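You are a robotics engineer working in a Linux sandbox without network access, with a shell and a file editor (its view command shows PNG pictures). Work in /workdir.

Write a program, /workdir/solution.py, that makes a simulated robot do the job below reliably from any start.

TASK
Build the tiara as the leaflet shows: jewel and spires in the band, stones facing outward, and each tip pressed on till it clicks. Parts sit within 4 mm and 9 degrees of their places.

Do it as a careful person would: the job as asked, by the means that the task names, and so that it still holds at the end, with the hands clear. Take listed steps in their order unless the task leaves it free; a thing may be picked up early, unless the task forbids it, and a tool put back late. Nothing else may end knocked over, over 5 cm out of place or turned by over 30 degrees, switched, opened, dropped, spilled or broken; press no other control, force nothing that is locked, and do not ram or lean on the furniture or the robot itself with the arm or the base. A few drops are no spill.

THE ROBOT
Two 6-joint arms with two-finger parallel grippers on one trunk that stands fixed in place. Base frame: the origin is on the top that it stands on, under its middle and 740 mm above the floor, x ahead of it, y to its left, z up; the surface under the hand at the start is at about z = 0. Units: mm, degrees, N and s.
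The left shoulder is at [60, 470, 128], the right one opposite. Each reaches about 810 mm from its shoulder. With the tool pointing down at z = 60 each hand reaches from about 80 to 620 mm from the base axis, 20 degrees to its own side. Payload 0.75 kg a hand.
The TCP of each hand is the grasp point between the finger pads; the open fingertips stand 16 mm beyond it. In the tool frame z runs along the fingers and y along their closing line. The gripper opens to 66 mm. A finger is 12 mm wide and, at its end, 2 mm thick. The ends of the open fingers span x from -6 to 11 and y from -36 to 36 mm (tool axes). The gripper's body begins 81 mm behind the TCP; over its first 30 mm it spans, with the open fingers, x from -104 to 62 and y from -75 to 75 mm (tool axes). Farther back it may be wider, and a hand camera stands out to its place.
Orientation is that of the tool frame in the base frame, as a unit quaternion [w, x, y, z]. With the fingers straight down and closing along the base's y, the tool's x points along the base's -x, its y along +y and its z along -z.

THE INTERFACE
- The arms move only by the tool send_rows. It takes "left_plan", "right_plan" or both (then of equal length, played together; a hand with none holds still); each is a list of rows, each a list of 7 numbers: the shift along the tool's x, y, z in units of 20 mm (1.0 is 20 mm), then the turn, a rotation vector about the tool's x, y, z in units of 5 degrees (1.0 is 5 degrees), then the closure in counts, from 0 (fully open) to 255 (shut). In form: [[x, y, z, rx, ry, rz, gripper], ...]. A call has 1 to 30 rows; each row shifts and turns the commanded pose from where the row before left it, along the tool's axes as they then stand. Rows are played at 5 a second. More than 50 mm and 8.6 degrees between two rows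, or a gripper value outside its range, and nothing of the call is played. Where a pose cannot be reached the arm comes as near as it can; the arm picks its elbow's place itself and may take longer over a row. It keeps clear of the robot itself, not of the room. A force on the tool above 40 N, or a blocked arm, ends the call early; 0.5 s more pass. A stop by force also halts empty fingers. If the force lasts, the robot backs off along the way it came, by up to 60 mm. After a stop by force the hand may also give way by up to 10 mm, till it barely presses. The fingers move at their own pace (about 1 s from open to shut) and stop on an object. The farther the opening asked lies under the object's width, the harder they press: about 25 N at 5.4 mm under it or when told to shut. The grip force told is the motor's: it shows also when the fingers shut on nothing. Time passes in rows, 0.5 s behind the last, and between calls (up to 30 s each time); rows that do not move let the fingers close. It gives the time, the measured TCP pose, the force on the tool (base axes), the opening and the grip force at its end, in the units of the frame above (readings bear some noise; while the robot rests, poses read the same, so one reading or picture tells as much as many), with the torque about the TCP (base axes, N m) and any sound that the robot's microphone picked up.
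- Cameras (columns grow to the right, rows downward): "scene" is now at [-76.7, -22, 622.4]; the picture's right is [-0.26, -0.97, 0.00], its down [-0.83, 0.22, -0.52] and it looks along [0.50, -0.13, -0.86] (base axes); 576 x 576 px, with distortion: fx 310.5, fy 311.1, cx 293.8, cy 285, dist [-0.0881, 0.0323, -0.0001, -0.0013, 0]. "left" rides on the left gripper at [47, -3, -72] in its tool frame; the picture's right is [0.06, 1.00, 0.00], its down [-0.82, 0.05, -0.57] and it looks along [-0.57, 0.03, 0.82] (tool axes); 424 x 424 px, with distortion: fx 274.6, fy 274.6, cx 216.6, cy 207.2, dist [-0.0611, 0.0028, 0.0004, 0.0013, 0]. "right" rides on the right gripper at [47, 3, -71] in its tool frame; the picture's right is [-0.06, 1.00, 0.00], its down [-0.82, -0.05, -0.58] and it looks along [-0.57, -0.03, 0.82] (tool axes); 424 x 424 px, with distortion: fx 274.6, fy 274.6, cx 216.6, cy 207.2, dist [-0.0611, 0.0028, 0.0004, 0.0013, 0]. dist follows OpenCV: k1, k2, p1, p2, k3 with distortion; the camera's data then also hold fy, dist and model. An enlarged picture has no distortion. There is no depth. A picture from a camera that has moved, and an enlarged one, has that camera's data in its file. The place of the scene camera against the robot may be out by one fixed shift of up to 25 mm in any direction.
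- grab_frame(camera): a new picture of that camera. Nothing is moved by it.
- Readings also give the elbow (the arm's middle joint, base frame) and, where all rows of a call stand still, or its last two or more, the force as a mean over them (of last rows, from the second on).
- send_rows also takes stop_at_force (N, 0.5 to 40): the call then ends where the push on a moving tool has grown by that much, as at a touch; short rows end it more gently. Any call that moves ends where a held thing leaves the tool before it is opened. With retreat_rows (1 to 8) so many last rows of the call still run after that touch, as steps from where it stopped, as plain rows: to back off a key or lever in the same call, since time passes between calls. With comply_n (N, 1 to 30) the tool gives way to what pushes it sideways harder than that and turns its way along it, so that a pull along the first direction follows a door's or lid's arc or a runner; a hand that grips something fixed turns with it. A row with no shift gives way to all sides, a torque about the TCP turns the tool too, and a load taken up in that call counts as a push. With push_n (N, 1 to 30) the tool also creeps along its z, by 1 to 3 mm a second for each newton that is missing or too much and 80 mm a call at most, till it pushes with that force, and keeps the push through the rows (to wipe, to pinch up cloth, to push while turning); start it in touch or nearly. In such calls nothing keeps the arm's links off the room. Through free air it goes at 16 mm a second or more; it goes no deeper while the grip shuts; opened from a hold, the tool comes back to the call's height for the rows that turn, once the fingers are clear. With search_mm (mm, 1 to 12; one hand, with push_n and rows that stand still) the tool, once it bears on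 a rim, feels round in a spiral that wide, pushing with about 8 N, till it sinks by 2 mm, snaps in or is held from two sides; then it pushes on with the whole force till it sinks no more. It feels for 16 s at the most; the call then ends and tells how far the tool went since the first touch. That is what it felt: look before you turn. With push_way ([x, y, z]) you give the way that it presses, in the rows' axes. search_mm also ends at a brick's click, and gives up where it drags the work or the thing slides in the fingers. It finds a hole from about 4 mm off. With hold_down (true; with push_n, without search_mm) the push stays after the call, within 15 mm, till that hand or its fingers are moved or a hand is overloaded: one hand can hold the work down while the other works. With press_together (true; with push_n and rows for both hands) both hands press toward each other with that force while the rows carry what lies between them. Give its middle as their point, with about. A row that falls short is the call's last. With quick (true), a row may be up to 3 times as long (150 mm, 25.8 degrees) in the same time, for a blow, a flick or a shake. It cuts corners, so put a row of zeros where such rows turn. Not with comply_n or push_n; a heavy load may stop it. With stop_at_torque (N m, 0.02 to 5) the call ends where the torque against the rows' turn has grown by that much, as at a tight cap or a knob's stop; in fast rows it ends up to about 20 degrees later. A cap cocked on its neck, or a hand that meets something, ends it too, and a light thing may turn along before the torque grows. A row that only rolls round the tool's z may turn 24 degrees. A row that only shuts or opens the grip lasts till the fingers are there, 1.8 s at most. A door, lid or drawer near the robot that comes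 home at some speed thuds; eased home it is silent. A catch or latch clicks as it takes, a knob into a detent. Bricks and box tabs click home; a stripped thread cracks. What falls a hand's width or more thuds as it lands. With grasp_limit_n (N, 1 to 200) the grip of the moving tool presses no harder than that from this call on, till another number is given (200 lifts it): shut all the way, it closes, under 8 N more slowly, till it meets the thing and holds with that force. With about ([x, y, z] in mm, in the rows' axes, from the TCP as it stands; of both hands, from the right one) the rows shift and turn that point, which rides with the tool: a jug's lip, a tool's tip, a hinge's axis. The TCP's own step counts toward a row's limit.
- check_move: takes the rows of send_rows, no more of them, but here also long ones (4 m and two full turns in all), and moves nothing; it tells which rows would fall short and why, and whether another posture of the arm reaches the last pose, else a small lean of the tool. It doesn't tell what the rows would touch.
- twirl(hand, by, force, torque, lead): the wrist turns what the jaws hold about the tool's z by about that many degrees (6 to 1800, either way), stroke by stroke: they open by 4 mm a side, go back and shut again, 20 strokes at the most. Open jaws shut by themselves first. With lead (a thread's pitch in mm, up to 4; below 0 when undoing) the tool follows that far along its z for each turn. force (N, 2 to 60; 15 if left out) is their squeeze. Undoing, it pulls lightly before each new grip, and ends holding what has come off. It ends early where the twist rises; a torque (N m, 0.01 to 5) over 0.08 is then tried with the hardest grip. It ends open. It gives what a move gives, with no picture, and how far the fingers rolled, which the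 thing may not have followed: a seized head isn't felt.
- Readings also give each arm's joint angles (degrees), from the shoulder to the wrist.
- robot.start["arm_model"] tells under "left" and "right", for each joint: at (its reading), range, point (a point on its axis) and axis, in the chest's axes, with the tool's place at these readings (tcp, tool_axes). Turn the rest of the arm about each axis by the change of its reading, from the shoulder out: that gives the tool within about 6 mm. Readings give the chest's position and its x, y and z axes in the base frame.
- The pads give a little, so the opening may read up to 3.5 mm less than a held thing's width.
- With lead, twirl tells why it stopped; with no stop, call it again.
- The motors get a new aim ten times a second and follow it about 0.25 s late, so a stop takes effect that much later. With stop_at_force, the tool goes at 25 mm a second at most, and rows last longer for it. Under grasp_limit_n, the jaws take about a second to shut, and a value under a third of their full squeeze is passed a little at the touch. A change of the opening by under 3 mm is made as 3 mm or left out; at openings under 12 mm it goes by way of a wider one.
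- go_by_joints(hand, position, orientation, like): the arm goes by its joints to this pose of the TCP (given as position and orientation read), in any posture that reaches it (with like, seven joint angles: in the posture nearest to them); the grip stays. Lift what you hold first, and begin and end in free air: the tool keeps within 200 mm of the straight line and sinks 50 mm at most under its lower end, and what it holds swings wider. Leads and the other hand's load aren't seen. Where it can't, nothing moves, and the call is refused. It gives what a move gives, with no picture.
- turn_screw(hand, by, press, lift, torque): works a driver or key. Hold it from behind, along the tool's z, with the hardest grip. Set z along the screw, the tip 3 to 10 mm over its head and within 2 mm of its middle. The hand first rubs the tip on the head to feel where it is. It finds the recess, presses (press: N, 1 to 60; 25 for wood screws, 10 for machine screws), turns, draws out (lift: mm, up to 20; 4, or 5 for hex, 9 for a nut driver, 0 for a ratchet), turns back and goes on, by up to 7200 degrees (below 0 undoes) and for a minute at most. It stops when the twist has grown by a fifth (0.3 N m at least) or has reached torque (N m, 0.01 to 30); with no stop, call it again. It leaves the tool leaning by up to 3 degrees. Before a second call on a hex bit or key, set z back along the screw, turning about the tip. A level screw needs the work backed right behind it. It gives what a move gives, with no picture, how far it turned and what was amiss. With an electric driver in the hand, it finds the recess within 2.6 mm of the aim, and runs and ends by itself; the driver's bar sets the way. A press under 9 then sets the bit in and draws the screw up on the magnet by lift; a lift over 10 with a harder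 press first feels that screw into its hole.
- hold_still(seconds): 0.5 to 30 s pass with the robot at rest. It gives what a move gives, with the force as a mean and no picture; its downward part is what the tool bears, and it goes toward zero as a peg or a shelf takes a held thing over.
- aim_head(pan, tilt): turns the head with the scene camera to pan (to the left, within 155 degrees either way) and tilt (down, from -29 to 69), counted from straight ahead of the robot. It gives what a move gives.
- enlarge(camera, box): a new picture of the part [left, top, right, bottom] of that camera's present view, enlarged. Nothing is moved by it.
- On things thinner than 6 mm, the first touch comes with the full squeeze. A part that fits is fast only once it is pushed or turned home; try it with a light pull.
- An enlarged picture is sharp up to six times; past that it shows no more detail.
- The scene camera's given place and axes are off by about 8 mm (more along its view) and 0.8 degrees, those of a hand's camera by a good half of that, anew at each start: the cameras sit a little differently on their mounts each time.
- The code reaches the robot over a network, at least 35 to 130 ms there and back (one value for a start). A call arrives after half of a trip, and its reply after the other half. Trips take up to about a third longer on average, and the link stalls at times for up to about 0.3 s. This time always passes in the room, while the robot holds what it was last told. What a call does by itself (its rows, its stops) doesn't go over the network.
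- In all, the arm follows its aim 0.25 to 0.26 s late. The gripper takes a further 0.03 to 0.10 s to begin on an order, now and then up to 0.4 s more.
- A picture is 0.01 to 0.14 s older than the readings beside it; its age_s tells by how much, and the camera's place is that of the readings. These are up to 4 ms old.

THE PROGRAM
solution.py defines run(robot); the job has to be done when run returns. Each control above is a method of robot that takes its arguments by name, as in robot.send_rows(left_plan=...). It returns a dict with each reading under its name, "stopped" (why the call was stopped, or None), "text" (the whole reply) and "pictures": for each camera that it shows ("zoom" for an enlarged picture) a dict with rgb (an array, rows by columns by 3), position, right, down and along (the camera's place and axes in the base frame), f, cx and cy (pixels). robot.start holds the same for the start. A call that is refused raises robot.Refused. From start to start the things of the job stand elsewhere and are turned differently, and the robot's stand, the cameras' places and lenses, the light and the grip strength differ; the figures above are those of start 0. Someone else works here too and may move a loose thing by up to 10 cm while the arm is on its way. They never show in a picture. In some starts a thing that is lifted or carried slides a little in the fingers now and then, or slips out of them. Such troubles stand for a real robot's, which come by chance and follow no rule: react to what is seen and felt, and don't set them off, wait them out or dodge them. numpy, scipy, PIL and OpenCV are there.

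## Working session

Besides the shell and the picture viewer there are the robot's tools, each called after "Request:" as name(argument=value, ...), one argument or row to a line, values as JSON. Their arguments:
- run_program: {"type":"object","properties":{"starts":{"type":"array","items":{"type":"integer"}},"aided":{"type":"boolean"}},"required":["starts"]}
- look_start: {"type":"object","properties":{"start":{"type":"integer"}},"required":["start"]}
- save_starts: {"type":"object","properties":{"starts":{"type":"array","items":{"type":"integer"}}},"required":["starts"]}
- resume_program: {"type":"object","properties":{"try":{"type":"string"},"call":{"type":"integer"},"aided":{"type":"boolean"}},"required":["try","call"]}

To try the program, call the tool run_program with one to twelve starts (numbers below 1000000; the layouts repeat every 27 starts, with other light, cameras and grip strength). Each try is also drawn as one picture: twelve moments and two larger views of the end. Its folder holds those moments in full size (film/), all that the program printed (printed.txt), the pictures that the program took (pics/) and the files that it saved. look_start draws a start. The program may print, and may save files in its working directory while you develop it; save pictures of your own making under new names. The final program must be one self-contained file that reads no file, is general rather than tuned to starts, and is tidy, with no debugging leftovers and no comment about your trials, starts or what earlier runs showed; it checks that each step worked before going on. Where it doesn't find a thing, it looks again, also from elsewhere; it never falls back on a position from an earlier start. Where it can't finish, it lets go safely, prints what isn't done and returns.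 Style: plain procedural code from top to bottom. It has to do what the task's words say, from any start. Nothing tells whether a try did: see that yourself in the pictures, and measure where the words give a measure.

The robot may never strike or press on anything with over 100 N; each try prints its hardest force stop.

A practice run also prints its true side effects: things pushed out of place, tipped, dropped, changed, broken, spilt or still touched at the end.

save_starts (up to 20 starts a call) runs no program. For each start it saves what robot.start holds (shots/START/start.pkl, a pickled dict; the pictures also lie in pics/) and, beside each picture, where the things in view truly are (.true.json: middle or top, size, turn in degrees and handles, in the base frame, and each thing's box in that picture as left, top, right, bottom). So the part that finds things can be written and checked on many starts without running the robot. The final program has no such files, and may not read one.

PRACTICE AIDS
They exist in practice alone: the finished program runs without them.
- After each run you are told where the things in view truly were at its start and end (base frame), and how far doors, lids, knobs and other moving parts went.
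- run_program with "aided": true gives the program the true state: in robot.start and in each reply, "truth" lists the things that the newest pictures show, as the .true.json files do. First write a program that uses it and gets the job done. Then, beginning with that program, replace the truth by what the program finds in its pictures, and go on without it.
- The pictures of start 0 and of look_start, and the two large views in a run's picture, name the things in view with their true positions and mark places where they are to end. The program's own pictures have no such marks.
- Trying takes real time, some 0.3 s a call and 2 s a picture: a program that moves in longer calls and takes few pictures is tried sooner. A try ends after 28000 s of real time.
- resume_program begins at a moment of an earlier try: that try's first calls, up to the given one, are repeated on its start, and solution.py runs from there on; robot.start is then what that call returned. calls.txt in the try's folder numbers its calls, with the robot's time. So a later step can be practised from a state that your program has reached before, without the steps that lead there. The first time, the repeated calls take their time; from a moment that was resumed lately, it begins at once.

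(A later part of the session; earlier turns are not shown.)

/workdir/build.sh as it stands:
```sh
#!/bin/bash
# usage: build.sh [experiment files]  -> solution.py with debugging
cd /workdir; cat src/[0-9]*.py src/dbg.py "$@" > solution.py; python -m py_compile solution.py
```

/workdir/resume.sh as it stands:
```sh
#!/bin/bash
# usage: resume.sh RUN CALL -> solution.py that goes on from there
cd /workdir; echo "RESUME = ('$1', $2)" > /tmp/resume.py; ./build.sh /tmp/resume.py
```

```bash
cd /workdir; cat src/70_setup.py src/80_work.py
```

```text
# ---------------------------------------------------------------- getting ready

# Views of the mats for each arm: mat, point on it, the tool's azimuth and lean.
SURVEY = {
    'right': [(BAND_MAT, (-40, -90), 180, 0), (BAND_MAT, (-60, 80), 150, -15), (TIP_MAT, (-70, 20), 90, -10),
              (BAND_MAT, (0, -90), -20, -20), (BAND_MAT, (-70, -60), -60, 10), (SPIRE_MAT, (-20, -70), -90, 25),
              (BAND_MAT, (-60, 20), -120, 20)],
    'left': [(SPIRE_MAT, (-40, -70), 180, 0), (SPIRE_MAT, (-60, -20), -150, -15), (SPIRE_MAT, (-70, 60), -90, -10),
             (SPIRE_MAT, (0, 0), 20, -20), (SPIRE_MAT, (-70, -60), 60, 10), (BAND_MAT, (-20, 60), 90, 25),
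             (SPIRE_MAT, (-60, 40), 120, 20)]}


def calibrate_fingers(cell, arm):
    """Updates the filter with where the arm's camera sees its open fingers. Tells whether it saw them well."""
    tool = tool_of(arm)
    corners = np.vstack(FINGER_SECTIONS[:2]) + Y * arm.opening / 2
    fingers = thing('fingers', tool, shape([corners, corners * [1, -1, 1]]))
    views = [look(cell, arm, carry(tool, (0, side * (arm.opening / 2 + 3), 8)), 36) for side in (1, -1)]
    for view in views:
        view.screens = []
    if fit(views, fingers, [], freedom(tool, (1, 1, 1), (0.2, 0.2, 0.3)), 0.02) < 0.5:
        return False
    miss = carry(inverse(tool) @ fingers.pose, FINGER_END) - FINGER_END
    lever = np.cross(np.eye(3), carry(inverse(arm.mount), FINGER_END)).T * RAD
    rates = np.zeros((3, len(cell.state)))
    rates[:, ERRORS_AT[arm.name]][:, -6:] = -arm.mount[:3, :3] @ np.hstack([np.eye(3), lever])
    gain = cell.covariance @ rates.T @ np.linalg.inv(rates @ cell.covariance @ rates.T + np.eye(3) * 0.12 ** 2)
    cell.covariance = cell.covariance - gain @ rates @ cell.covariance
    use_state(cell, cell.state + gain @ miss)
    return True


def survey(cell, arm):
    """Calibrates an arm and its camera from several views of the mats."""
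    good, fingers_seen = 0, False
    for mat, (x, y), azimuth, lean in SURVEY[arm.name]:
        for aside in (0, -40, 40, -80, 80):
            target = facing(arm, carry(cell.mats[mat], (x, y + aside, 0)), azimuth, lean, 270)
            target[2, 3], target[0, 3] = max(target[2, 3], 160), min(target[0, 3], 330)
            if feasible(cell, arm, target, obstacles(cell, arm), margin=20) is not None:
                travel(cell, arm, target)
                good += calibrate(cell, look(cell, arm))
                fingers_seen = fingers_seen or good >= 4 and calibrate_fingers(cell, arm)
                break
    park(cell, arm)
    if good < 3 or not (fingers_seen or calibrate_fingers(cell, arm)):
        raise Trouble('the %s arm could not be calibrated' % arm.name)


def find_workplace(cell):
    """Finds the mats and the room with the scene camera, turning the head if need be."""
    for aim in (None, (-22, 58), (-12, 52), (-30, 64)):
        if aim:
            cell.robot.aim_head(pan=aim[0], tilt=aim[1])
            cell.scene_given = picture_pose(cell.robot.grab_frame(camera='scene')['pictures']['scene'])
        start_filter(cell)
        if find_mats(cell):
            for mat in range(3):
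                calibrate(cell, look(cell, None, cell.mats[mat][:3, 3], 330))
            if find_room(cell):
                return
    raise Trouble('the mats and the leaflet were not found')


def get_ready(cell):
    """Clears the scene camera's view, finds the mats and the room, and calibrates all three cameras."""
    for arm, y in ((cell.left, 400), (cell.right, -410)):
        path = [arm.q - [0, 7, 0, 0, 0, 0], joints_for(arm, tool_pose((310, y, 240), 180))]
        follow(cell, arm, path, 32, FULL_OPENING, free=False)
    find_workplace(cell)
    cell.fixtures = [thing('holder', np.eye(4)) for _ in HOLDERS] + [thing('peg', np.eye(4)) for _ in PEGS]
    for arm in cell.arms:
        lay_out_mats(cell)
        cell.parts = [thing(SPIRES[0], holder.pose) for holder in free_holders(cell)]      # stand-ins, to keep clear of
        survey(cell, arm)
        find_room(cell)
    cell.band = thing('band', NOWHERE)
    cell.band.missing = True
    cell.parts = [cell.band] + [thing(name, NOWHERE) for name, _ in INSERTIONS]


# ---------------------------------------------------------------- taking and putting down

def holding(arm):
    return arm.grip == 255 and arm.opening > 1.2


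def come_over(cell, planner):
    """Brings a hand over the part that the planner chooses, and checks the plan from there. Gives the plan."""
    for _ in range(4):
        plan = planner()
        if plan is None:
            return None
        arm, part, grasp = plan.arm, plan.part, plan.grasp
        note('PLAN', part.name, arm.name, 'ease %.1f' % plan.ease, 'opening', grasp.opening, 'lean', [int(np.arccos(-(t @ grasp.tool)[2, 2]) / RAD) for t in (plan.start, plan.goal)], plan.start[:3, 3], plan.goal[:3, 3])  #DBG
        park(cell, other_arm(cell, arm))
        travel(cell, arm, raised(plan.start @ grasp.tool, 30), grasp.opening + 8)
        if not find_again(cell, part, carry(plan.start @ grasp.tool, PAD)):
            raise Trouble('the %s is not where it was' % part.name)
        start = min(alike_poses(part, part.pose), key=lambda at: np.abs(gap_between(at, plan.start)[3:]).max())
        cloud = cloud_of(others_than(cell, part))
        if np.abs(gap_between(start, plan.start)).max() < 14 and \
                best_pose(cell, arm, [start], grasp, cloud, min(plan.ease / 2, 1))[1] is not None:
            part.pose = plan.start = start
            return plan
    raise Trouble('the %s is hard to make out' % part.name)


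def grip(cell, plan):
    """Lowers the open fingers round the part and shuts them."""
    arm, part = plan.arm, plan.part
    target = plan.start @ plan.grasp.tool
    ends = cloud_of(limbs(arm, joints_for(arm, target), plan.grasp.opening)[:2])
    target = raised(target, -np.clip((ends[:, 2] - ground(cell, ends)).min() - 0.3, 0, plan.grasp.sink))
    set_grip(cell, arm, plan.grasp.opening)
    glide(cell, arm, raised(target, 13))
    home_in(cell, arm, raised(target, 13), PAD, 0.9, 3)
    for _ in range(3):
        glide(cell, arm, target, 3, free=False)
        miss = np.linalg.norm(carry(tool_of(arm), PAD) - carry(target, PAD))
        if miss < 1.1:
            break
    state('at grasp', cell, arm, target)  #DBG
    if miss > 3.5:
        raise Trouble('the fingers did not get round the %s' % part.name)
    play(cell, arm, [arm.aim] * 7, 0, grasp_limit_n=plan.grasp.squeeze)
    state('shut', cell, arm, target)  #DBG
    if not holding(arm):
        cell.duds.append(carry(part.pose, part.shape.middle))
        raise Trouble('the fingers missed the %s' % part.name)
    arm.load, arm.hold = part, inverse(target) @ part.pose
    arm.hold[[0, 2], 3] = (inverse(tool_of(arm)) @ part.pose)[[0, 2], 3]
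    arm.taken = Record(host=part.host, pose=part.pose, tool=tool_of(arm))
    part.host, part.close_ups = None, []


def take(cell, plan):
    """Grips the part and lifts it."""
    grip(cell, plan)
    glide(cell, plan.arm, raised(tool_of(plan.arm), 24), 4, free=False)
    follow_load(cell, plan.arm)


def follow_load(cell, arm):
    """Notes where the load has got to."""
    if not holding(arm):
        raise Trouble('the %s slipped out of the fingers' % arm.load.name)
    put(cell, arm.load, tool_of(arm) @ arm.hold)


def release(cell, arm, host, at):
    """Lets go of the load, which stays at this pose on the host, and takes the fingers straight up."""
    part = arm.load
    follow_load(cell, arm)
    set_grip(cell, arm, arm.opening + 8.5)
    top = carry(part.pose, part.shape.points)[:, 2].max()
    arm.load, part.host = None, host
    put(cell, part, at)
    glide(cell, arm, raised(tool_of(arm), max(top + 12 - carry(tool_of(arm), PAD)[2], 12)), free=False)


def put_down(cell, arm, goal):
    """Sets the load down on the table or on a mat."""
    travel(cell, arm, raised(goal, 22) @ inverse(arm.hold))
    follow_load(cell, arm)
    glide(cell, arm, raised(goal, 6) @ inverse(arm.hold))
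    glide(cell, arm, raised(goal, -0.5) @ inverse(arm.hold), 2, free=False)
    state('put down', cell, arm, goal @ inverse(arm.hold))  #DBG
    release(cell, arm, None, goal)


def lay_out(cell, part):
    """Takes a loose part to a handy place, or else makes room round it."""
    DBG.tag = 'lay out'  #DBG
    plan = come_over(cell, lambda: plan_clearing(cell, part))
    if plan is None:
        cell.duds.append(carry(part.pose, part.shape.middle))
        raise OutOfReach('a %s lies where it cannot be gripped' % part.name)
    take(cell, plan)
    put_down(cell, plan.arm, plan.goal)
    plan.part.laid_out = True


# ---------------------------------------------------------------- joining

def find_in_hand(cell, arm, views, guesses):
    """Notes how the load sits in the fingers. Each guess is how far it has slid down, and a share of its leeway."""
    part, tool = arm.load, tool_of(arm)
    turns = (1.5, 4 if part.name in TIPS else 2, 1.5)
    spread = freedom(tool, (1, 0.4, 1), turns, carry(tool, PAD) - part.pose[:3, 3])
    trials = [thing(part.name, raised(part.pose, -drop)) for drop, _ in guesses]
    scores = [fit(views, trial, others_than(cell, part), spread * share, 0.04) - share / 100 - drop / 300
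              for trial, (drop, share) in zip(trials, guesses)]
    if max(scores) < 0.3:
        raise Trouble('the %s is not held as it was' % part.name)
    part.pose = trials[np.argmax(scores)].pose
    arm.hold = inverse(tool) @ part.pose


def line_up(cell, arm, host, place, entry):
    """Holds the load just over its place on the host, going by pictures of both. Gives the tool's pose at that place.

    The place is given in the host's frame; entry is how far above it the load first meets the host.
    """
    goal = host.pose @ place @ inverse(arm.hold)
    if np.abs(gap_between(tool_of(arm), raised(goal, entry + 8))).max() > 8:
        travel(cell, arm, raised(goal, entry + 16))
    glide(cell, arm, raised(goal, entry + 8))
    for turn in range(7):
        follow_load(cell, arm)
        views = look_from_all(cell, carry(host.pose @ place, Z * (entry + 3)), 64)
        spread = leeway(host, 1, 0.4) if host.name in SPIRES else \
            freedom(host.pose, (1.2, 1.2, 0.2), (0.05, 0.05, 0.6)) * (0.4 if turn else 1)
        if not refit(cell, views, host, spread, 0.3, 0.3):
            raise Trouble('the %s is not where it was' % host.name)
        for view in views:
            view.pose = view.pose @ pose((*-view.slip, 0))
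        find_in_hand(cell, arm, views, [(0, 0.4), (0, 1.5), (4, 2)] if turn else [(0, 1), (0, 3), (4, 2), (9, 2)])
        goal = host.pose @ place @ inverse(arm.hold)
        miss, tilt = short_of(arm, goal), np.linalg.norm(gap_between(tool_of(arm), goal)[3:])
        note('line up', turn, miss, 'tilt %.1f' % tilt)  #DBG
        if turn and miss[2] < entry + 5.5 and np.hypot(*miss[:2]) < 0.6 + turn / 10 and tilt < 2 + turn / 2:
            break
        if np.hypot(*miss[:2]) + tilt / 3 < 4.5:
            glide(cell, arm, raised(goal, entry + 3.5))
            home_in(cell, arm, raised(goal, entry + 3.5), arm.hold[:3, 3], 0.5, 4)
        elif best_pose(cell, arm, [goal], Record(tool=np.eye(4), opening=arm.opening),
                       obstacles(cell, arm), -0.9)[1] is None:
            raise Trouble('the %s has slid too far in the fingers' % arm.load.name)
        else:
            glide(cell, arm, raised(goal, entry + 8))
    return goal


def short_of(arm, goal):
    """Where the foot of the load is, against where it would be with the tool at the goal."""
    return carry(tool_of(arm), arm.hold[:3, 3]) - carry(goal, arm.hold[:3, 3])


def insert(cell, arm, host, place, entry):
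    """Slides the tab of the load into a slot of the host and lets go."""
    for _ in range(5):
        goal = line_up(cell, arm, host, place, entry)
        glide(cell, arm, raised(goal, entry - 6), 2, free=False)
        state('entered', cell, arm, goal)  #DBG
        if short_of(arm, goal)[2] < entry - 2:
            for push, gap in ((0, 1.3), (5, 1.3), (10, 3)):
                glide(cell, arm, raised(goal, -1.2), 2, free=False, push=push)
                state('down %d' % push, cell, arm, goal)  #DBG
                if short_of(arm, goal)[2] < gap:
                    release(cell, arm, host, host.pose @ place)
                    return
        glide(cell, arm, raised(goal, entry + 10), 3, free=False)
    raise Trouble('the %s does not go into its slot' % arm.load.name)


def put_in_holder(cell, arm, at):
    """Stands the load in the free holder that is at this pose, either way round."""
    holder = min(free_holders(cell), key=lambda each: np.linalg.norm(each.pose[:3, 3] - at[:3, 3]))
    place = pose(Z * HOLDER_SEAT, Z * 180 * (holder.pose[:3, 0] @ at[:3, 0] < 0))
    insert(cell, arm, holder, place, HOLDER_TOP - HOLDER_SEAT)


def press(cell, arm, goal, on_pin):
    """Sets the tip on the pin and presses it down, ever harder, till it clicks. Tells whether it is home."""
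    cell.sounds, aside, height = '', np.zeros(3), min(PIN - 0.8, short_of(arm, goal)[2])
    for push in (0, *range(0, 45, 4)):
        glide(cell, arm, shifted(goal, aside + Z * height), 2, free=False, push=push)
        miss = short_of(arm, goal)
        note('press', '%.1f' % height, push, miss, 'F', arm.force, 'w', arm.opening)  #DBG
        if 'snap' in cell.sounds or 'click' in cell.sounds:
            return True
        if np.hypot(*miss[:2]) > 4 or miss[2] < -1.5 or not on_pin and push >= 20 and miss[2] > PIN - 1.2:
            return False
        height = min(height, miss[2] - 1.2)
        aside[:2] = np.clip(aside[:2] - 0.5 * miss[:2], -2.5, 2.5)
    return on_pin and miss[2] < 1.2


def comes_along(cell, arm, spire, goal):
    """Lifts the tip a little, and tells whether the spire hangs on it."""
    tip, stood = arm.load, spire.pose
    rise = PIN + 4 - max(short_of(arm, goal)[2], 0)
    glide(cell, arm, raised(goal, PIN + 4), 2, free=False)
    follow_load(cell, arm)
    views = look_from_all(cell, tip.pose[:3, 3] - 15 * Z, 80)
    hanging, standing = thing(spire.name, raised(stood, rise)), thing(spire.name, stood)
    for trial, play_up in ((hanging, 1.5), (standing, 0.4)):
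        fit(views, trial, others_than(cell, spire), freedom(stood, (1, 1, play_up), (2.5, 2.5, 1.5), Z * 7), 0.3)
    note('PULL', hanging.support, standing.support, hanging.pose[2, 3] - stood[2, 3])  #DBG
    return hanging.support > standing.support and hanging.pose[2, 3] > stood[2, 3] + 2.5


def press_on(cell, arm, spire, place, on_pin):
    """Presses the tip in the hand onto the spire's pin and lets go. Tells whether it is home.

    The spire may lean in its socket, so it is set upright by the tip before the fingers open.
    """
    goal = spire.pose @ place @ inverse(arm.hold)
    for _ in range(6):
        if not on_pin:
            goal = line_up(cell, arm, spire, place, PIN)
        home = press(cell, arm, goal, on_pin)
        if home or on_pin:
            height = np.clip(short_of(arm, goal)[2], -1, PIN)
            note('lean %.1f' % (np.arccos(spire.pose[2, 2]) / RAD))  #DBG
            spire.pose = frame(carry(spire.pose, 7 * Z) - 7 * Z, spire.pose[:3, 0], Z)
            glide(cell, arm, raised(spire.pose @ place @ inverse(arm.hold), height), 2, free=False)
            state('upright', cell, arm, spire.pose @ place @ inverse(arm.hold))  #DBG
            release(cell, arm, spire, spire.pose @ place)
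            return home
        on_pin = comes_along(cell, arm, spire, goal)
    raise Trouble('the %s does not go onto its pin' % arm.load.name)


def sits_well(cell, part):
    """Whether the pictures show the part at the pose noted for it."""
    before = part.pose
    seen = refit(cell, look_at_part(cell, part), part, leeway(part, 1, 1.2), 0.3, 0.3)
    note('SITS', seen, gap_between(before, part.pose))  #DBG
    return seen and is_near(before, part.pose, 3.5, 7)


def stand_up(cell, part):
    """Puts a flat part that has fallen into a free holder, or else lays it down where that can be done."""
    DBG.tag = 'stand up'  #DBG
    plan = come_over(cell, lambda: plan_standing_up(cell, part))
    if plan is None:
        lay_out(cell, part)
    else:
        take(cell, plan)
        put_in_holder(cell, plan.arm, plan.goal)


def build_in(cell, name, socket):
    """Puts a jewel or a spire of this kind into this socket of the band."""
    for _ in range(4):
        DBG.tag = '%s %s' % (name, socket)  #DBG
        plan = come_over(cell, lambda: plan_insertion(cell, name, socket))
        fallen = [part for part in loose(cell, name) if part.host is None]
        if plan:
            take(cell, plan)
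            insert(cell, plan.arm, cell.band, SOCKETS[socket] @ pose(Z * SEAT), SOCKET_TOP - SEAT)
            if not sits_well(cell, plan.part):
                raise Trouble('the %s does not sit in its socket' % name)
            plan.part.socket = socket
            return
        if not fallen:
            break
        stand_up(cell, fallen[0])
    raise OutOfReach('no %s is within reach' % name)


def crown(cell, name, socket):
    """Presses a tip of this kind onto the spire in this socket."""
    spire = built_in(cell, SPIRES[abs(socket)], socket)
    for _ in range(5):
        perched = [tip for tip in loose(cell, name) if tip.host is spire]
        tips = perched or [tip for tip in loose(cell, name) if tip.host is None]
        if not tips:
            raise OutOfReach('no %s was found' % name)
        tip = best_tip(cell, tips, spire)
        DBG.tag = '%s %s' % (name, socket)  #DBG
        plan = come_over(cell, lambda: plan_move(cell, tip, [seat_on(spire)], 0.3 if perched or tip.laid_out else 2))
        if plan:
            (grip if perched else take)(cell, plan)
            spin = azimuth_of((inverse(spire.pose) @ (plan.start if perched else plan.goal))[:3, 0])
            place = pose(Z * (HEIGHTS[spire.name] - PIN), Z * spin)
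            if not press_on(cell, plan.arm, spire, place, bool(perched)):
                raise Trouble('the %s did not click' % name)
            if not sits_well(cell, tip):
                raise Trouble('the %s does not sit on its spire' % name)
            tip.socket = socket
            return
        if not perched:
            lay_out(cell, tip)
    raise OutOfReach('no way was found to put a %s on' % name)
```

```bash
cd /workdir; cat src/90_main.py src/dbg.py; grep -nE "TROUBLE|PLAN|LYING" runs/031_start102/notes.txt | tail -20
```

```text
# ---------------------------------------------------------------- the job

PATCHES = [np.array([x, y, 5.0]) for y in (160, -5, -170, -335, -500) for x in (150, 300, 450)]


def steps_left(cell, steps=INSERTIONS + PRESSINGS):
    return [step for step in steps if not built_in(cell, *step)]


def watch(cell, arm, point, distance, leans):
    """Takes the arm to where its camera faces the point. Tells whether there is such a place."""
    cloud, bearing = obstacles(cell, arm), azimuth_of(arm.links[0][:3, 3] - point)
    for lean in leans:
        for turn in (0, 40, -40, 90, -90, 150, -150):
            target = facing(arm, point, bearing + turn, lean, distance, 0.3)
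            if feasible(cell, arm, target, cloud, FULL_OPENING, 20) is not None:
                travel(cell, arm, target, FULL_OPENING)
                return True
    return False


def search(cell):
    """Pictures of the whole table from the hands' cameras. It ends with a hand near the band."""
    views = []
    for arm, patches in ((cell.left, PATCHES[:6]), (cell.right, PATCHES[6:])):
        for point in patches:
            if watch(cell, arm, point, 250, (-25, -10, 10)):
                views.append(look(cell, arm, point, 230))
        park(cell, arm)
    if not cell.band.missing:
        watch(cell, cell.right, cell.band.pose[:3, 3] + 50 * Z, 230, (20, 5, -10))
    return views


def follow_mats(cell):
    """Checks where the mats lie."""
    loosen_mats(cell, (3, 3, 3))
    if not all([calibrate(cell, look(cell, None, mat[:3, 3], 330)) for mat in cell.mats]):
        state, covariance = cell.state, cell.covariance
        loosen_mats(cell, (20, 20, 20))
        if not find_mats(cell):
            use_state(cell, state)
            cell.covariance = covariance
    lay_out_mats(cell)


def find_parts(cell, views):
    """Notes where all the parts are. Tells whether none is lacking."""
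    if not find_band(cell, views):
        return False
    find_flat_parts(cell, views)
    find_tips(cell, views)
    return not any(part.missing for part in cell.parts) and not any(lack_of(cell, name) for name in TIPS)


def take_stock(cell):
    """Looks at the whole table with the arms out of the way, and from elsewhere if a part is lacking."""
    DBG.tag = 'stock'  #DBG
    for arm in cell.arms:
        park(cell, arm)
    follow_mats(cell)
    views = [look(cell, None, point, 230) for point in PATCHES]
    if not find_parts(cell, views) or cell.setbacks in (2, 5):
        note('LACK', [p.name for p in cell.parts if p.missing], [lack_of(cell, name) for name in TIPS])  #DBG
        find_parts(cell, views + search(cell))
        note('LACK', [p.name for p in cell.parts if p.missing], [lack_of(cell, name) for name in TIPS])  #DBG
    if cell.band.missing:
        raise Trouble('the band was not found')


def choose_site(cell):
    """The pose of the band, flat on its mat, at which the tiara is easiest to build."""
    mat = cell.mats[BAND_MAT]
    sites = [pose(carry(mat, (x, y, 0.1)), Z * azimuth)
             for x, y in ((-18, 12), (8, 12), (-18, -12)) for azimuth in range(165, 256, 15)]
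    return max(sites, key=lambda site: ease_of_building(cell, site))


def band_lies_well(cell):
    """Whether the band lies flat, at its site or where the rest is about as easy to build."""
    band = cell.band
    flat = band.pose[2, 2] > 0.999 and np.ptp(ground(cell, cloud_of([band]))) == 0
    return flat and (is_near(band.pose, cell.site, 10, 8) or with_guests(cell, band)[1:]
                     and ease_of_building(cell, band.pose) > ease_of_building(cell, cell.site) - 1.5)


def set_up_band(cell):
    """Clears the band's site of loose parts, and sets the band there so that both arms can work on it."""
    note('SITE', cell.site[:3, 3], azimuth_of(cell.site[:3, 0]), ease_of_building(cell, cell.site))  #DBG
    for part in others_than(cell, cell.band):
        for _ in range(3):
            if part.name in TIPS + FLATS and part.host is None and not part.missing \
                    and np.linalg.norm(carry(part.pose, part.shape.middle) - cell.site[:3, 3]) < BAND_ROOM:
                lay_out(cell, part)
    DBG.tag = 'band'  #DBG
    plan = come_over(cell, lambda: plan_move(cell, cell.band, [cell.site]))
    if plan is None:
        raise Trouble('the band cannot be moved to its mat')
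    take(cell, plan)
    put_down(cell, plan.arm, plan.goal)
    park(cell, plan.arm)
    if not refit(cell, look_from_all(cell, cell.site[:3, 3], 230), cell.band,
                 freedom(cell.site, (2, 2, 0.2), (0.1, 0.1, 2)), 0.3, 0.3):
        raise Trouble('the band is not where it was put')


def let_go(cell, arm):
    """Leaves what the hand still holds on its spire, or puts it back into its holder, or else down on the table."""
    part = arm.load
    if part is None:
        return
    if not holding(arm):
        arm.load, part.missing = None, True
        if part is not cell.band:
            put(cell, part, NOWHERE)
    elif arm.taken.host and arm.taken.host.name in SPIRES:
        release(cell, arm, arm.taken.host, arm.taken.pose)
    elif arm.taken.host and arm.taken.host.name == 'holder':
        arm.taken.host = None
        put_in_holder(cell, arm, arm.taken.pose)
    else:
        at, cloud = arm.taken.tool @ arm.hold, obstacles(cell, arm)
        middle = carry(at, part.shape.middle)
        spots = [] if part is cell.band else [middle] + free_spots(cell, part, middle * [1, 1, 0], 400)
        goals = [raised(shifted(at, (spot - middle) * [1, 1, 0]), ground(cell, spot) - lowest(part, at))
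                 for spot in spots]
        put_down(cell, arm, next((goal for goal in goals if feasible(
            cell, arm, raised(goal, 3) @ inverse(arm.hold), cloud, margin=0.5) is not None), arm.taken.pose))


def build(cell):
    """Puts in the jewel and the spires, or once they are in, presses the tips on, in the leaflet's order.

    Only after several setbacks is a spire or tip that can't be got at put off till its neighbours are out of the way.
    """
    if cell.site is None:
        cell.site = choose_site(cell)
    if not band_lies_well(cell) and not (cell.setbacks >= 4 and cell.band.pose[2, 2] > 0.999):
        set_up_band(cell)
    in_order = cell.setbacks < 3
    for name, socket in steps_left(cell, INSERTIONS) or steps_left(cell):
        try:
            (crown if name in TIPS else build_in)(cell, name, socket)
            cell.setbacks = 0
        except OutOfReach:
            if in_order or socket == 'front':
                raise
            cell.setbacks += 1


def withdraw(cell, arm):
    """Puts down what the hand holds and takes the arm out of the way."""
    for _ in range(3):
        try:
            let_go(cell, arm)
            park(cell, arm)
            return
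        except (Trouble, cell.robot.Refused) as trouble:
            print('Setback: %s.' % trouble)
    print('The %s hand could not be taken clear.' % arm.name)


def run(robot):
    cell = Record(robot=robot, scene_given=picture_pose(robot.start['pictures']['scene']), band=None, site=None,
                  parts=[], walls=[], backdrop=[], duds=[], sounds='', setbacks=0)
    cell.left, cell.right = cell.arms = [make_arm(robot, 'left'), make_arm(robot, 'right')]
    restore(cell)  #DBG
    for _ in range(30):
        try:
            if cell.band is None:
                get_ready(cell)
            for arm in cell.arms:
                let_go(cell, arm)
            take_stock(cell)
            if not steps_left(cell) or cell.setbacks >= 8:
                break
            build(cell)
        except (Trouble, robot.Refused) as trouble:
            note('TROUBLE', trouble)  #DBG
            if cell.band: look_from_all(cell, carry(tool_of(cell.last), PAD), 90)  #DBG
            print('Setback: %s.' % trouble)
            cell.setbacks += 1
            if cell.setbacks > 11:
                break
    if cell.band is not None:
        for arm in cell.arms:
            withdraw(cell, arm)
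    left = ['%s at socket %s' % step for step in steps_left(cell)]
    print('Not done: %s.' % ', '.join(left) if left else 'The tiara is built.')


import pickle, time
np.set_printoptions(precision=2, suppress=True, linewidth=200)
DBG = Record(moves=[], views=[], lines=[], tag='', calls=0, t0=time.time(), keep=True)
def note(*a):
    if a[0] in ('TROUBLE', 'PLAN'): snapshot()
    DBG.lines.append('[%d v%d] ' % (DBG.calls, len(DBG.views)) + ' '.join(str(x) for x in a))
def log_move(cell, arm, reply):
    cell.last = arm
    DBG.moves.append(dict(call=DBG.calls, tag=DBG.tag, arm=arm.name, aim=arm.aim.copy(), q=arm.q.copy(), bias=arm.bias.copy(), tool=tool_of(arm), force=arm.force, opening=arm.opening, time=reply['time'], grip_force=reply[arm.name + '_grip_force'], extra={k: v for k, v in reply.items() if k != 'text' and not k.startswith(('left', 'right', 'chest', 'head ', 'pictures', 'time'))}))
    if reply['stopped']: note('STOP', reply['stopped'])
    for line in reply['text'].split('\n'):
        if not line.startswith(('left', 'right', 'chest', 'head ', 'time')): note('TEXT', line)
def log_view(cell, view):
    view.index = len(DBG.views)
    DBG.views.append(dict(call=DBG.calls, tag=DBG.tag, arm=view.arm and view.arm.name, f=view.f, centre=view.centre, q=view.q, pose=view.pose.copy(), opening=view.arm and view.arm.opening, arms=[(a.q.copy(), a.opening) for a in cell.arms], mount=view.arm and view.arm.mount.copy()))
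    DBG.views[-1]['png'] = cv2.imencode('.jpg', view.rgb.astype(np.uint8)[:, :, ::-1], [cv2.IMWRITE_JPEG_QUALITY, 98, cv2.IMWRITE_JPEG_SAMPLING_FACTOR, cv2.IMWRITE_JPEG_SAMPLING_FACTOR_444])[1]
def plain(x):
    if isinstance(x, Record): return {k: plain(v) for k, v in vars(x).items() if k not in ('robot', 'reply', 'shape', 'rgb', 'gradients', 'screens', 'backdrop', 'last', 'last_fit', 'close_ups')} | {'__rec': 1}
    if isinstance(x, (list, tuple)): return [plain(v) for v in x]
    return x
def dump(cell):
    open('notes.txt', 'w').write('\n'.join(DBG.lines) + '\nreal %.0f s\n' % (time.time() - DBG.t0))
    start = dict(cell.robot.start)
    pickle.dump(dict(moves=DBG.moves, views=DBG.views, fits=DBG.fits, cell=plain(cell), start=start, snaps=DBG.snaps), open('log.pkl', 'wb'))
DBG.fits = []
def log_fit(views, thing, indices, fitness, start, slack):
    DBG.last_fit = dict(views=[v.index for v in views], poses=[v.pose.copy() for v in views], name=getattr(thing, 'name', ''), pose=thing.pose.copy(), start=start, points=[carry(thing.pose, thing.shape.points[i]).astype(np.float32) for i in indices], fitness=fitness.astype(np.float16), slack=slack)
    if DBG.last_fit['name'] in TIPS and __import__('sys')._getframe(2).f_code.co_name == 'fit_resting_tip':
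        thing.last_fit = DBG.last_fit; return
    DBG.fits.append(DBG.last_fit)
    if DBG.keep: note('fit', len(DBG.fits) - 1, DBG.last_fit['name'], 'views', DBG.last_fit['views'], 'n', [len(i) for i in indices], 'score %.2f' % fitness.mean(), 'moved', gap_between(start, thing.pose), 'slack %.2f' % np.abs(slack).max())
def state(tag, cell, arm, target):
    note(tag, 'err', gap_between(target, tool_of(arm)), 'F', arm.force, 'w', arm.opening, cell.reply[arm.name + '_grip_force'], 'q', arm.q.round())

DBG.snaps = {}
RESUME = None
class Saver(pickle.Pickler):
    def persistent_id(self, x):
        if isinstance(x, Counted): return 'robot'
        if x is getattr(DBG.cell, 'reply', 0): return 'reply'
        if isinstance(x, Record):
            if hasattr(x, 'rgb'): return 'view'
            return next((k for k, v in SHAPES.items() if v is x), None)
class Loader(pickle.Unpickler):
    def persistent_load(self, k):
        return SHAPES.get(k)
def snapshot():
    import io
    f = io.BytesIO(); Saver(f).dump(DBG.cell); DBG.snaps[DBG.calls] = f.getvalue()
def restore(cell):
    import io
    DBG.cell = cell
    if RESUME:
        robot = cell.robot
        if RESUME[1] in DBG.old.get('snaps', ()):
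            vars(cell).update(vars(Loader(io.BytesIO(DBG.old['snaps'][RESUME[1]])).load())); cell.robot = robot
            for part in cell.parts: part.close_ups = []
            cell.backdrop = getattr(cell, 'backdrop', [])
        else:
            take_reply(cell, robot.hold_still(seconds=0.5))
            for arm in cell.arms:
                arm.aim = aim_for(arm, arm.q, 0, 0); align_aim(cell, arm)
class Counted:
    def __init__(self, robot):
        self.robot, self.start, self.Refused = robot, robot.start, robot.Refused
    def __getattr__(self, name):
        def call(**options):
            DBG.calls += 1
            return getattr(self.robot, name)(**options)
        return call
_run = run
def run(robot):
    robot = Counted(robot)
    if RESUME:
        DBG.old = pickle.load(open('/workdir/runs/%s/log.pkl' % RESUME[0], 'rb')); robot.start = DBG.old['start']; DBG.calls = RESUME[1]
    try:
        _run(robot)
    finally:
        dump(DBG.cell)
1076:[989 v592] PLAN shortest spire right ease 5.0 opening 16 lean [0, 0] [157.74  -9.08  10.3 ] [270.7  -85.74  12.82]
1249:[1242 v783] LYING tallest spire 0.39 [225.59  54.26  16.79] [ 0.76 -0.64 -0.09] -0.8855920822307795
1319:[1242 v783] PLAN tallest spire left ease 2.2 opening 19.2 lean [33, 14] [192.31  82.16  20.65] [ 60.55 -73.38   1.95]
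1323:[1251 v787] TROUBLE the tallest spire is not where it was
1476:[1473 v969] LYING tallest spire 0.39 [225.08  54.74  16.8 ] [ 0.77 -0.64 -0.09] -0.8834005872383726
1550:[1473 v969] PLAN tallest spire left ease 2.2 opening 19.2 lean [33, 14] [191.7   82.53  20.63] [ 60.48 -73.24   1.95]
1554:[1482 v973] TROUBLE the tallest spire is not where it was
1705:[1704 v1155] LYING tallest spire 0.39 [224.76  55.05  17.01] [ 0.77 -0.64 -0.09] -0.881445043255694
1773:[1704 v1155] PLAN tallest spire left ease 2.2 opening 19.2 lean [34, 14] [191.35  82.81  20.8 ] [ 60.68 -73.22   1.95]
1777:[1713 v1159] TROUBLE the tallest spire is not where it was
2144:[2153 v1520] LYING tallest spire 0.39 [224.88  54.85  17.15] [ 0.77 -0.64 -0.09] -0.8831942754244823
2212:[2153 v1520] PLAN tallest spire left ease 2.2 opening 19.2 lean [33, 14] [191.52  82.65  20.97] [ 60.52 -73.51   1.95]
2216:[2162 v1524] TROUBLE the tallest spire is not where it was
2365:[2384 v1706] LYING tallest spire 0.39 [224.71  54.99  17.16] [ 0.77 -0.64 -0.09] -0.8818131577629255
2433:[2384 v1706] PLAN tallest spire left ease 2.2 opening 15.2 lean [33, 14] [191.31  82.76  20.95] [ 60.5  -73.23   1.95]
2437:[2393 v1710] TROUBLE the tallest spire is not where it was
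2588:[2614 v1891] LYING tallest spire 0.38 [225.14  54.48  17.22] [ 0.76 -0.64 -0.09] -0.8854292946662193
2656:[2614 v1891] PLAN tallest spire left ease 1.2 opening 26 lean [27, 0] [191.83  82.35  21.07] [ 20.52 106.64   1.95]
2660:[2623 v1895] TROUBLE the tallest spire is not where it was
3029:[3062 v2255] LYING tallest spire 0.39 [224.86  55.07  17.1 ] [ 0.77 -0.64 -0.09] -0.8821323619346118
```

```bash
cd /workdir; grep -nE "TROUBLE|PLAN|LYING" runs/031_start102/notes.txt | head -8; ./resume.sh 031_start102 227; cp -r src src_032
```

```text
201:[114 v78] PLAN pearl tip right ease 5.0 opening 24 lean [14, 14] [ 212.24 -193.65    8.15] [ 398.42 -345.94    8.  ]
210:[131 v81] PLAN crystal tip right ease 4.8 opening 24 lean [29, 30] [ 209.17 -220.92   15.6 ] [ 329.42 -345.94   14.92]
217:[151 v84] PLAN band right ease 5.0 opening 26 lean [0, 0] [ 432.36 -161.89    8.56] [ 292.45 -154.      8.1 ]
225:[179 v91] PLAN front jewel right ease 4.5 opening 22 lean [15, 15] [164.64  86.69  10.23] [ 213.1  -175.94   12.29]
247:[210 v103] PLAN tallest spire right ease 3.7 opening 16 lean [25, 25] [166.62 133.07  10.09] [ 221.75 -173.11   12.57]
254:[227 v106] TROUBLE stopped in row 8 (right hand): the held thing left the tool; the commanded pose is now the measured one
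475:[400 v239] TROUBLE no tallest spire is within reach
700:[572 v372] TROUBLE no tallest spire is within reach
```

Request:
resume_program(
  try="031_start102",
  call=227,
)

```text
start 102: the program ran to its end; ended at 1949 s after 1655 calls; force stops 0; side effects: none; picture: runs/032_start102/film.png
truly, at the start (base frame, mm): tiara band middle [426.0, -160.0, 17.0], turned -89.0 degrees; front jewel middle [165.0, 87.0, 29.0], turned -93.0 degrees; shortest spire middle [163.0, -7.0, 33.0], turned -93.0 degrees; short spire middle [231.0, -10.0, 38.0], turned -93.0 degrees; medium spire middle [236.0, 84.0, 42.0], turned -93.0 degrees; tall spire middle [304.0, 80.0, 47.0], turned -93.0 degrees; tallest spire middle [172.0, 134.0, 53.0], turned -93.0 degrees; tall spire middle [306.0, 127.0, 47.0], turned -93.0 degrees; medium spire middle [234.0, 37.0, 42.0], turned -93.0 degrees; short spire middle [166.0, 40.0, 38.0], turned -93.0 degrees; shortest spire middle [238.0, 131.0, 33.0], turned -93.0 degrees; crystal tip middle [282.0, -478.0, 7.0], turned 48.0 degrees; pearl tip middle [321.0, -486.0, 7.0], turned -172.0 degrees; crystal tip middle [186.0, -236.0, 7.0], turned -173.0 degrees; pearl tip middle [287.0, -376.0, 16.0], turned -167.0 degrees; crystal tip middle [177.0, -158.0, 7.0], turned -28.0 degrees
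truly, at the end (base frame, mm): tiara band middle [284.0, -158.0, 17.0], turned -73.0 degrees; front jewel middle [214.0, -179.0, 32.0], turned -73.0 degrees; shortest spire middle [271.0, -87.0, 36.0], turned -161.0 degrees; short spire middle [247.0, -100.0, 40.0], turned -140.0 degrees; medium spire middle [259.0, -217.0, 45.0], turned -29.0 degrees; tall spire middle [223.0, -148.0, 50.0], turned -95.0 degrees; tallest spire middle [225.0, -176.0, 56.0], turned -73.0 degrees; tall spire middle [238.0, -200.0, 50.0], turned -51.0 degrees; medium spire middle [230.0, -122.0, 45.0], turned -117.0 degrees; short spire middle [285.0, -226.0, 40.0], turned -8.0 degrees; shortest spire middle [312.0, -225.0, 36.0], turned 15.0 degrees; crystal tip middle [312.0, -225.0, 62.0], turned -90.0 degrees; pearl tip middle [247.0, -100.0, 70.0], turned 152.0 degrees; crystal tip middle [230.0, -122.0, 80.0], turned 167.0 degrees; pearl tip middle [223.0, -148.0, 89.0], turned -2.0 degrees; crystal tip middle [225.0, -176.0, 102.0], turned 52.0 degrees
Setback: the tallest spire does not sit in its socket.
Setback: a tallest spire lies where it cannot be gripped.
Setback: the tallest spire is not where it was.
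Setback: the crystal tip is not held as it was.
The tiara is built.
```

```bash
cd /workdir; grep -nE "TROUBLE|PLAN|LYING|SITS|LACK|NEWCOMER" runs/032_start102/notes.txt | head -40 | cut -c1-200; ls runs/032_start102 runs/032_start102/film
```

```text
89:[300 v70] LYING tallest spire 0.67 [229.81  56.07  18.32] [ 0.74 -0.67 -0.11] 6.838685964873785e-05
114:[300 v70] PLAN tallest spire right ease 2.3 opening 16 lean [44, 51] [197.67  85.12  23.19] [ 222.34 -173.24   12.56]
173:[361 v90] SITS False [ 0.  0.  0. -0.  0. -0.]
174:[361 v90] TROUBLE the tallest spire does not sit in its socket
281:[445 v169] LYING tallest spire 0.40 [ 191.48 -161.84    3.66] [-1.    0.   -0.07] 0.9764153485173492
308:[445 v169] PLAN tallest spire right ease 0.4 opening 27 lean [49, 45] [ 234.99 -161.91    6.56] [ 219.74 -175.74   12.53]
312:[452 v172] TROUBLE a tallest spire lies where it cannot be gripped
435:[536 v251] LYING tallest spire 0.40 [ 518.73 -189.05    9.6 ] [-0.07 -1.    0.06] 0.5305003363187422
466:[536 v251] LACK [] [0, 0]
587:[638 v316] LYING tallest spire 0.40 [ 186.88 -159.79    8.96] [-0.98 -0.04 -0.21] 0.9749616173008323
658:[638 v316] LACK [] [0, 0]
659:[638 v316] PLAN tallest spire right ease 3.4 opening 31 lean [47, 55] [ 229.44 -158.18   18.32] [ 219.6  -175.28   12.71]
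662:[644 v319] TROUBLE the tallest spire is not where it was
802:[731 v401] LYING tallest spire 0.40 [ 179.98 -160.61    2.1 ] [-1.    0.01  0.  ] 0.925303833032755
835:[731 v401] PLAN tall spire right ease 4.0 opening 16 lean [35, 35] [302.44 125.98  10.08] [ 232.01 -199.88   12.72]
855:[766 v413] SITS True [ 0.79 -0.52 -0.16 -0.19 -0.21 -0.69]
856:[766 v413] PLAN tall spire left ease 3.7 opening 16 lean [34, 34] [300.25  78.86  10.19] [ 217.07 -147.57   12.9 ]
877:[804 v426] SITS True [ 0.24  0.48 -0.2   0.72  0.2   0.21]
878:[804 v426] PLAN medium spire right ease 4.8 opening 16 lean [25, 24] [231.3   80.44  10.68] [ 253.1  -217.71   12.77]
899:[845 v439] SITS True [ 0.35  0.56  0.2   0.82 -0.15 -0.85]
900:[845 v439] PLAN medium spire right ease 3.3 opening 16 lean [0, 0] [228.41  35.33  10.48] [ 225.33 -121.18   13.01]
920:[882 v451] SITS True [-0.58 -0.8  -0.05 -1.1  -0.02 -2.24]
921:[882 v451] PLAN short spire right ease 5.0 opening 16 lean [15, 14] [160.92  38.    10.16] [ 278.85 -226.25   12.82]
941:[915 v463] SITS True [-0.35 -0.42 -0.25  0.05  0.12  0.8 ]
942:[915 v463] PLAN short spire right ease 5.0 opening 16 lean [0, 0] [226.78 -12.18  10.23] [242.76 -99.85  12.92]
974:[961 v481] SITS True [-0.09  0.26 -0.11 -0.05  0.21  0.97]
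975:[961 v481] PLAN shortest spire right ease 3.5 opening 16 lean [25, 24] [233.01 127.39  10.22] [ 306.39 -224.9    12.72]
995:[998 v493] SITS True [ 0.16  0.92 -0.19  0.91 -0.07  0.36]
996:[998 v493] PLAN shortest spire right ease 4.8 opening 16 lean [0, 0] [158.53 -10.87  10.21] [267.23 -86.86  12.8 ]
1016:[1030 v505] SITS True [-0.11 -0.06  0.08 -0.3   0.22  0.47]
1113:[1128 v599] LYING tallest spire 0.51 [ 184.91 -161.52    9.45] [-0.98  0.02 -0.19] 0.9617199204025055
1138:[1128 v599] PLAN tallest spire right ease 2.8 opening 31 lean [40, 62] [ 227.73 -162.19   17.64] [ 219.79 -174.63   12.66]
1171:[1172 v617] SITS True [ 0.46 -0.36 -0.15 -0.19  0.29 -0.53]
1211:[1231 v672] PLAN crystal tip right ease 5.0 opening 24 lean [15, 14] [  58.65 -205.82    0.07] [ 220.3  -175.68   93.39]
1214:[1237 v675] PLAN crystal tip right ease 3.0 opening 24 lean [29, 59] [  65.04 -213.54    7.51] [ 220.3  -175.68   93.39]
1268:[1300 v699] TROUBLE the crystal tip is not held as it was
1311:[1370 v757] PLAN crystal tip right ease 5.0 opening 24 lean [15, 15] [  60.61 -209.82    0.04] [ 219.88 -175.63   93.49]
1314:[1376 v760] PLAN crystal tip right ease 3.6 opening 24 lean [30, 51] [  66.09 -218.32    4.98] [ 219.88 -175.63   93.49]
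1344:[1419 v772] SITS True [ 0.59  0.05  0.23  0.12 -0.45 -0.07]
1345:[1419 v772] PLAN crystal tip right ease 3.6 opening 24 lean [37, 51] [ 328.65 -344.11   14.54] [ 253.77 -217.65   71.43]
runs/032_start102:
calls.txt
film
film.png
log.pkl
notes.txt
pics
printed.txt
solution.py

runs/032_start102/film:
00_0s.png
01_51s.png
02_94s.png
03_189s.png
04_301s.png
05_478s.png
06_671s.png
07_922s.png
08_1144s.png
09_1412s.png
10_1654s.png
11_1949s.png
```

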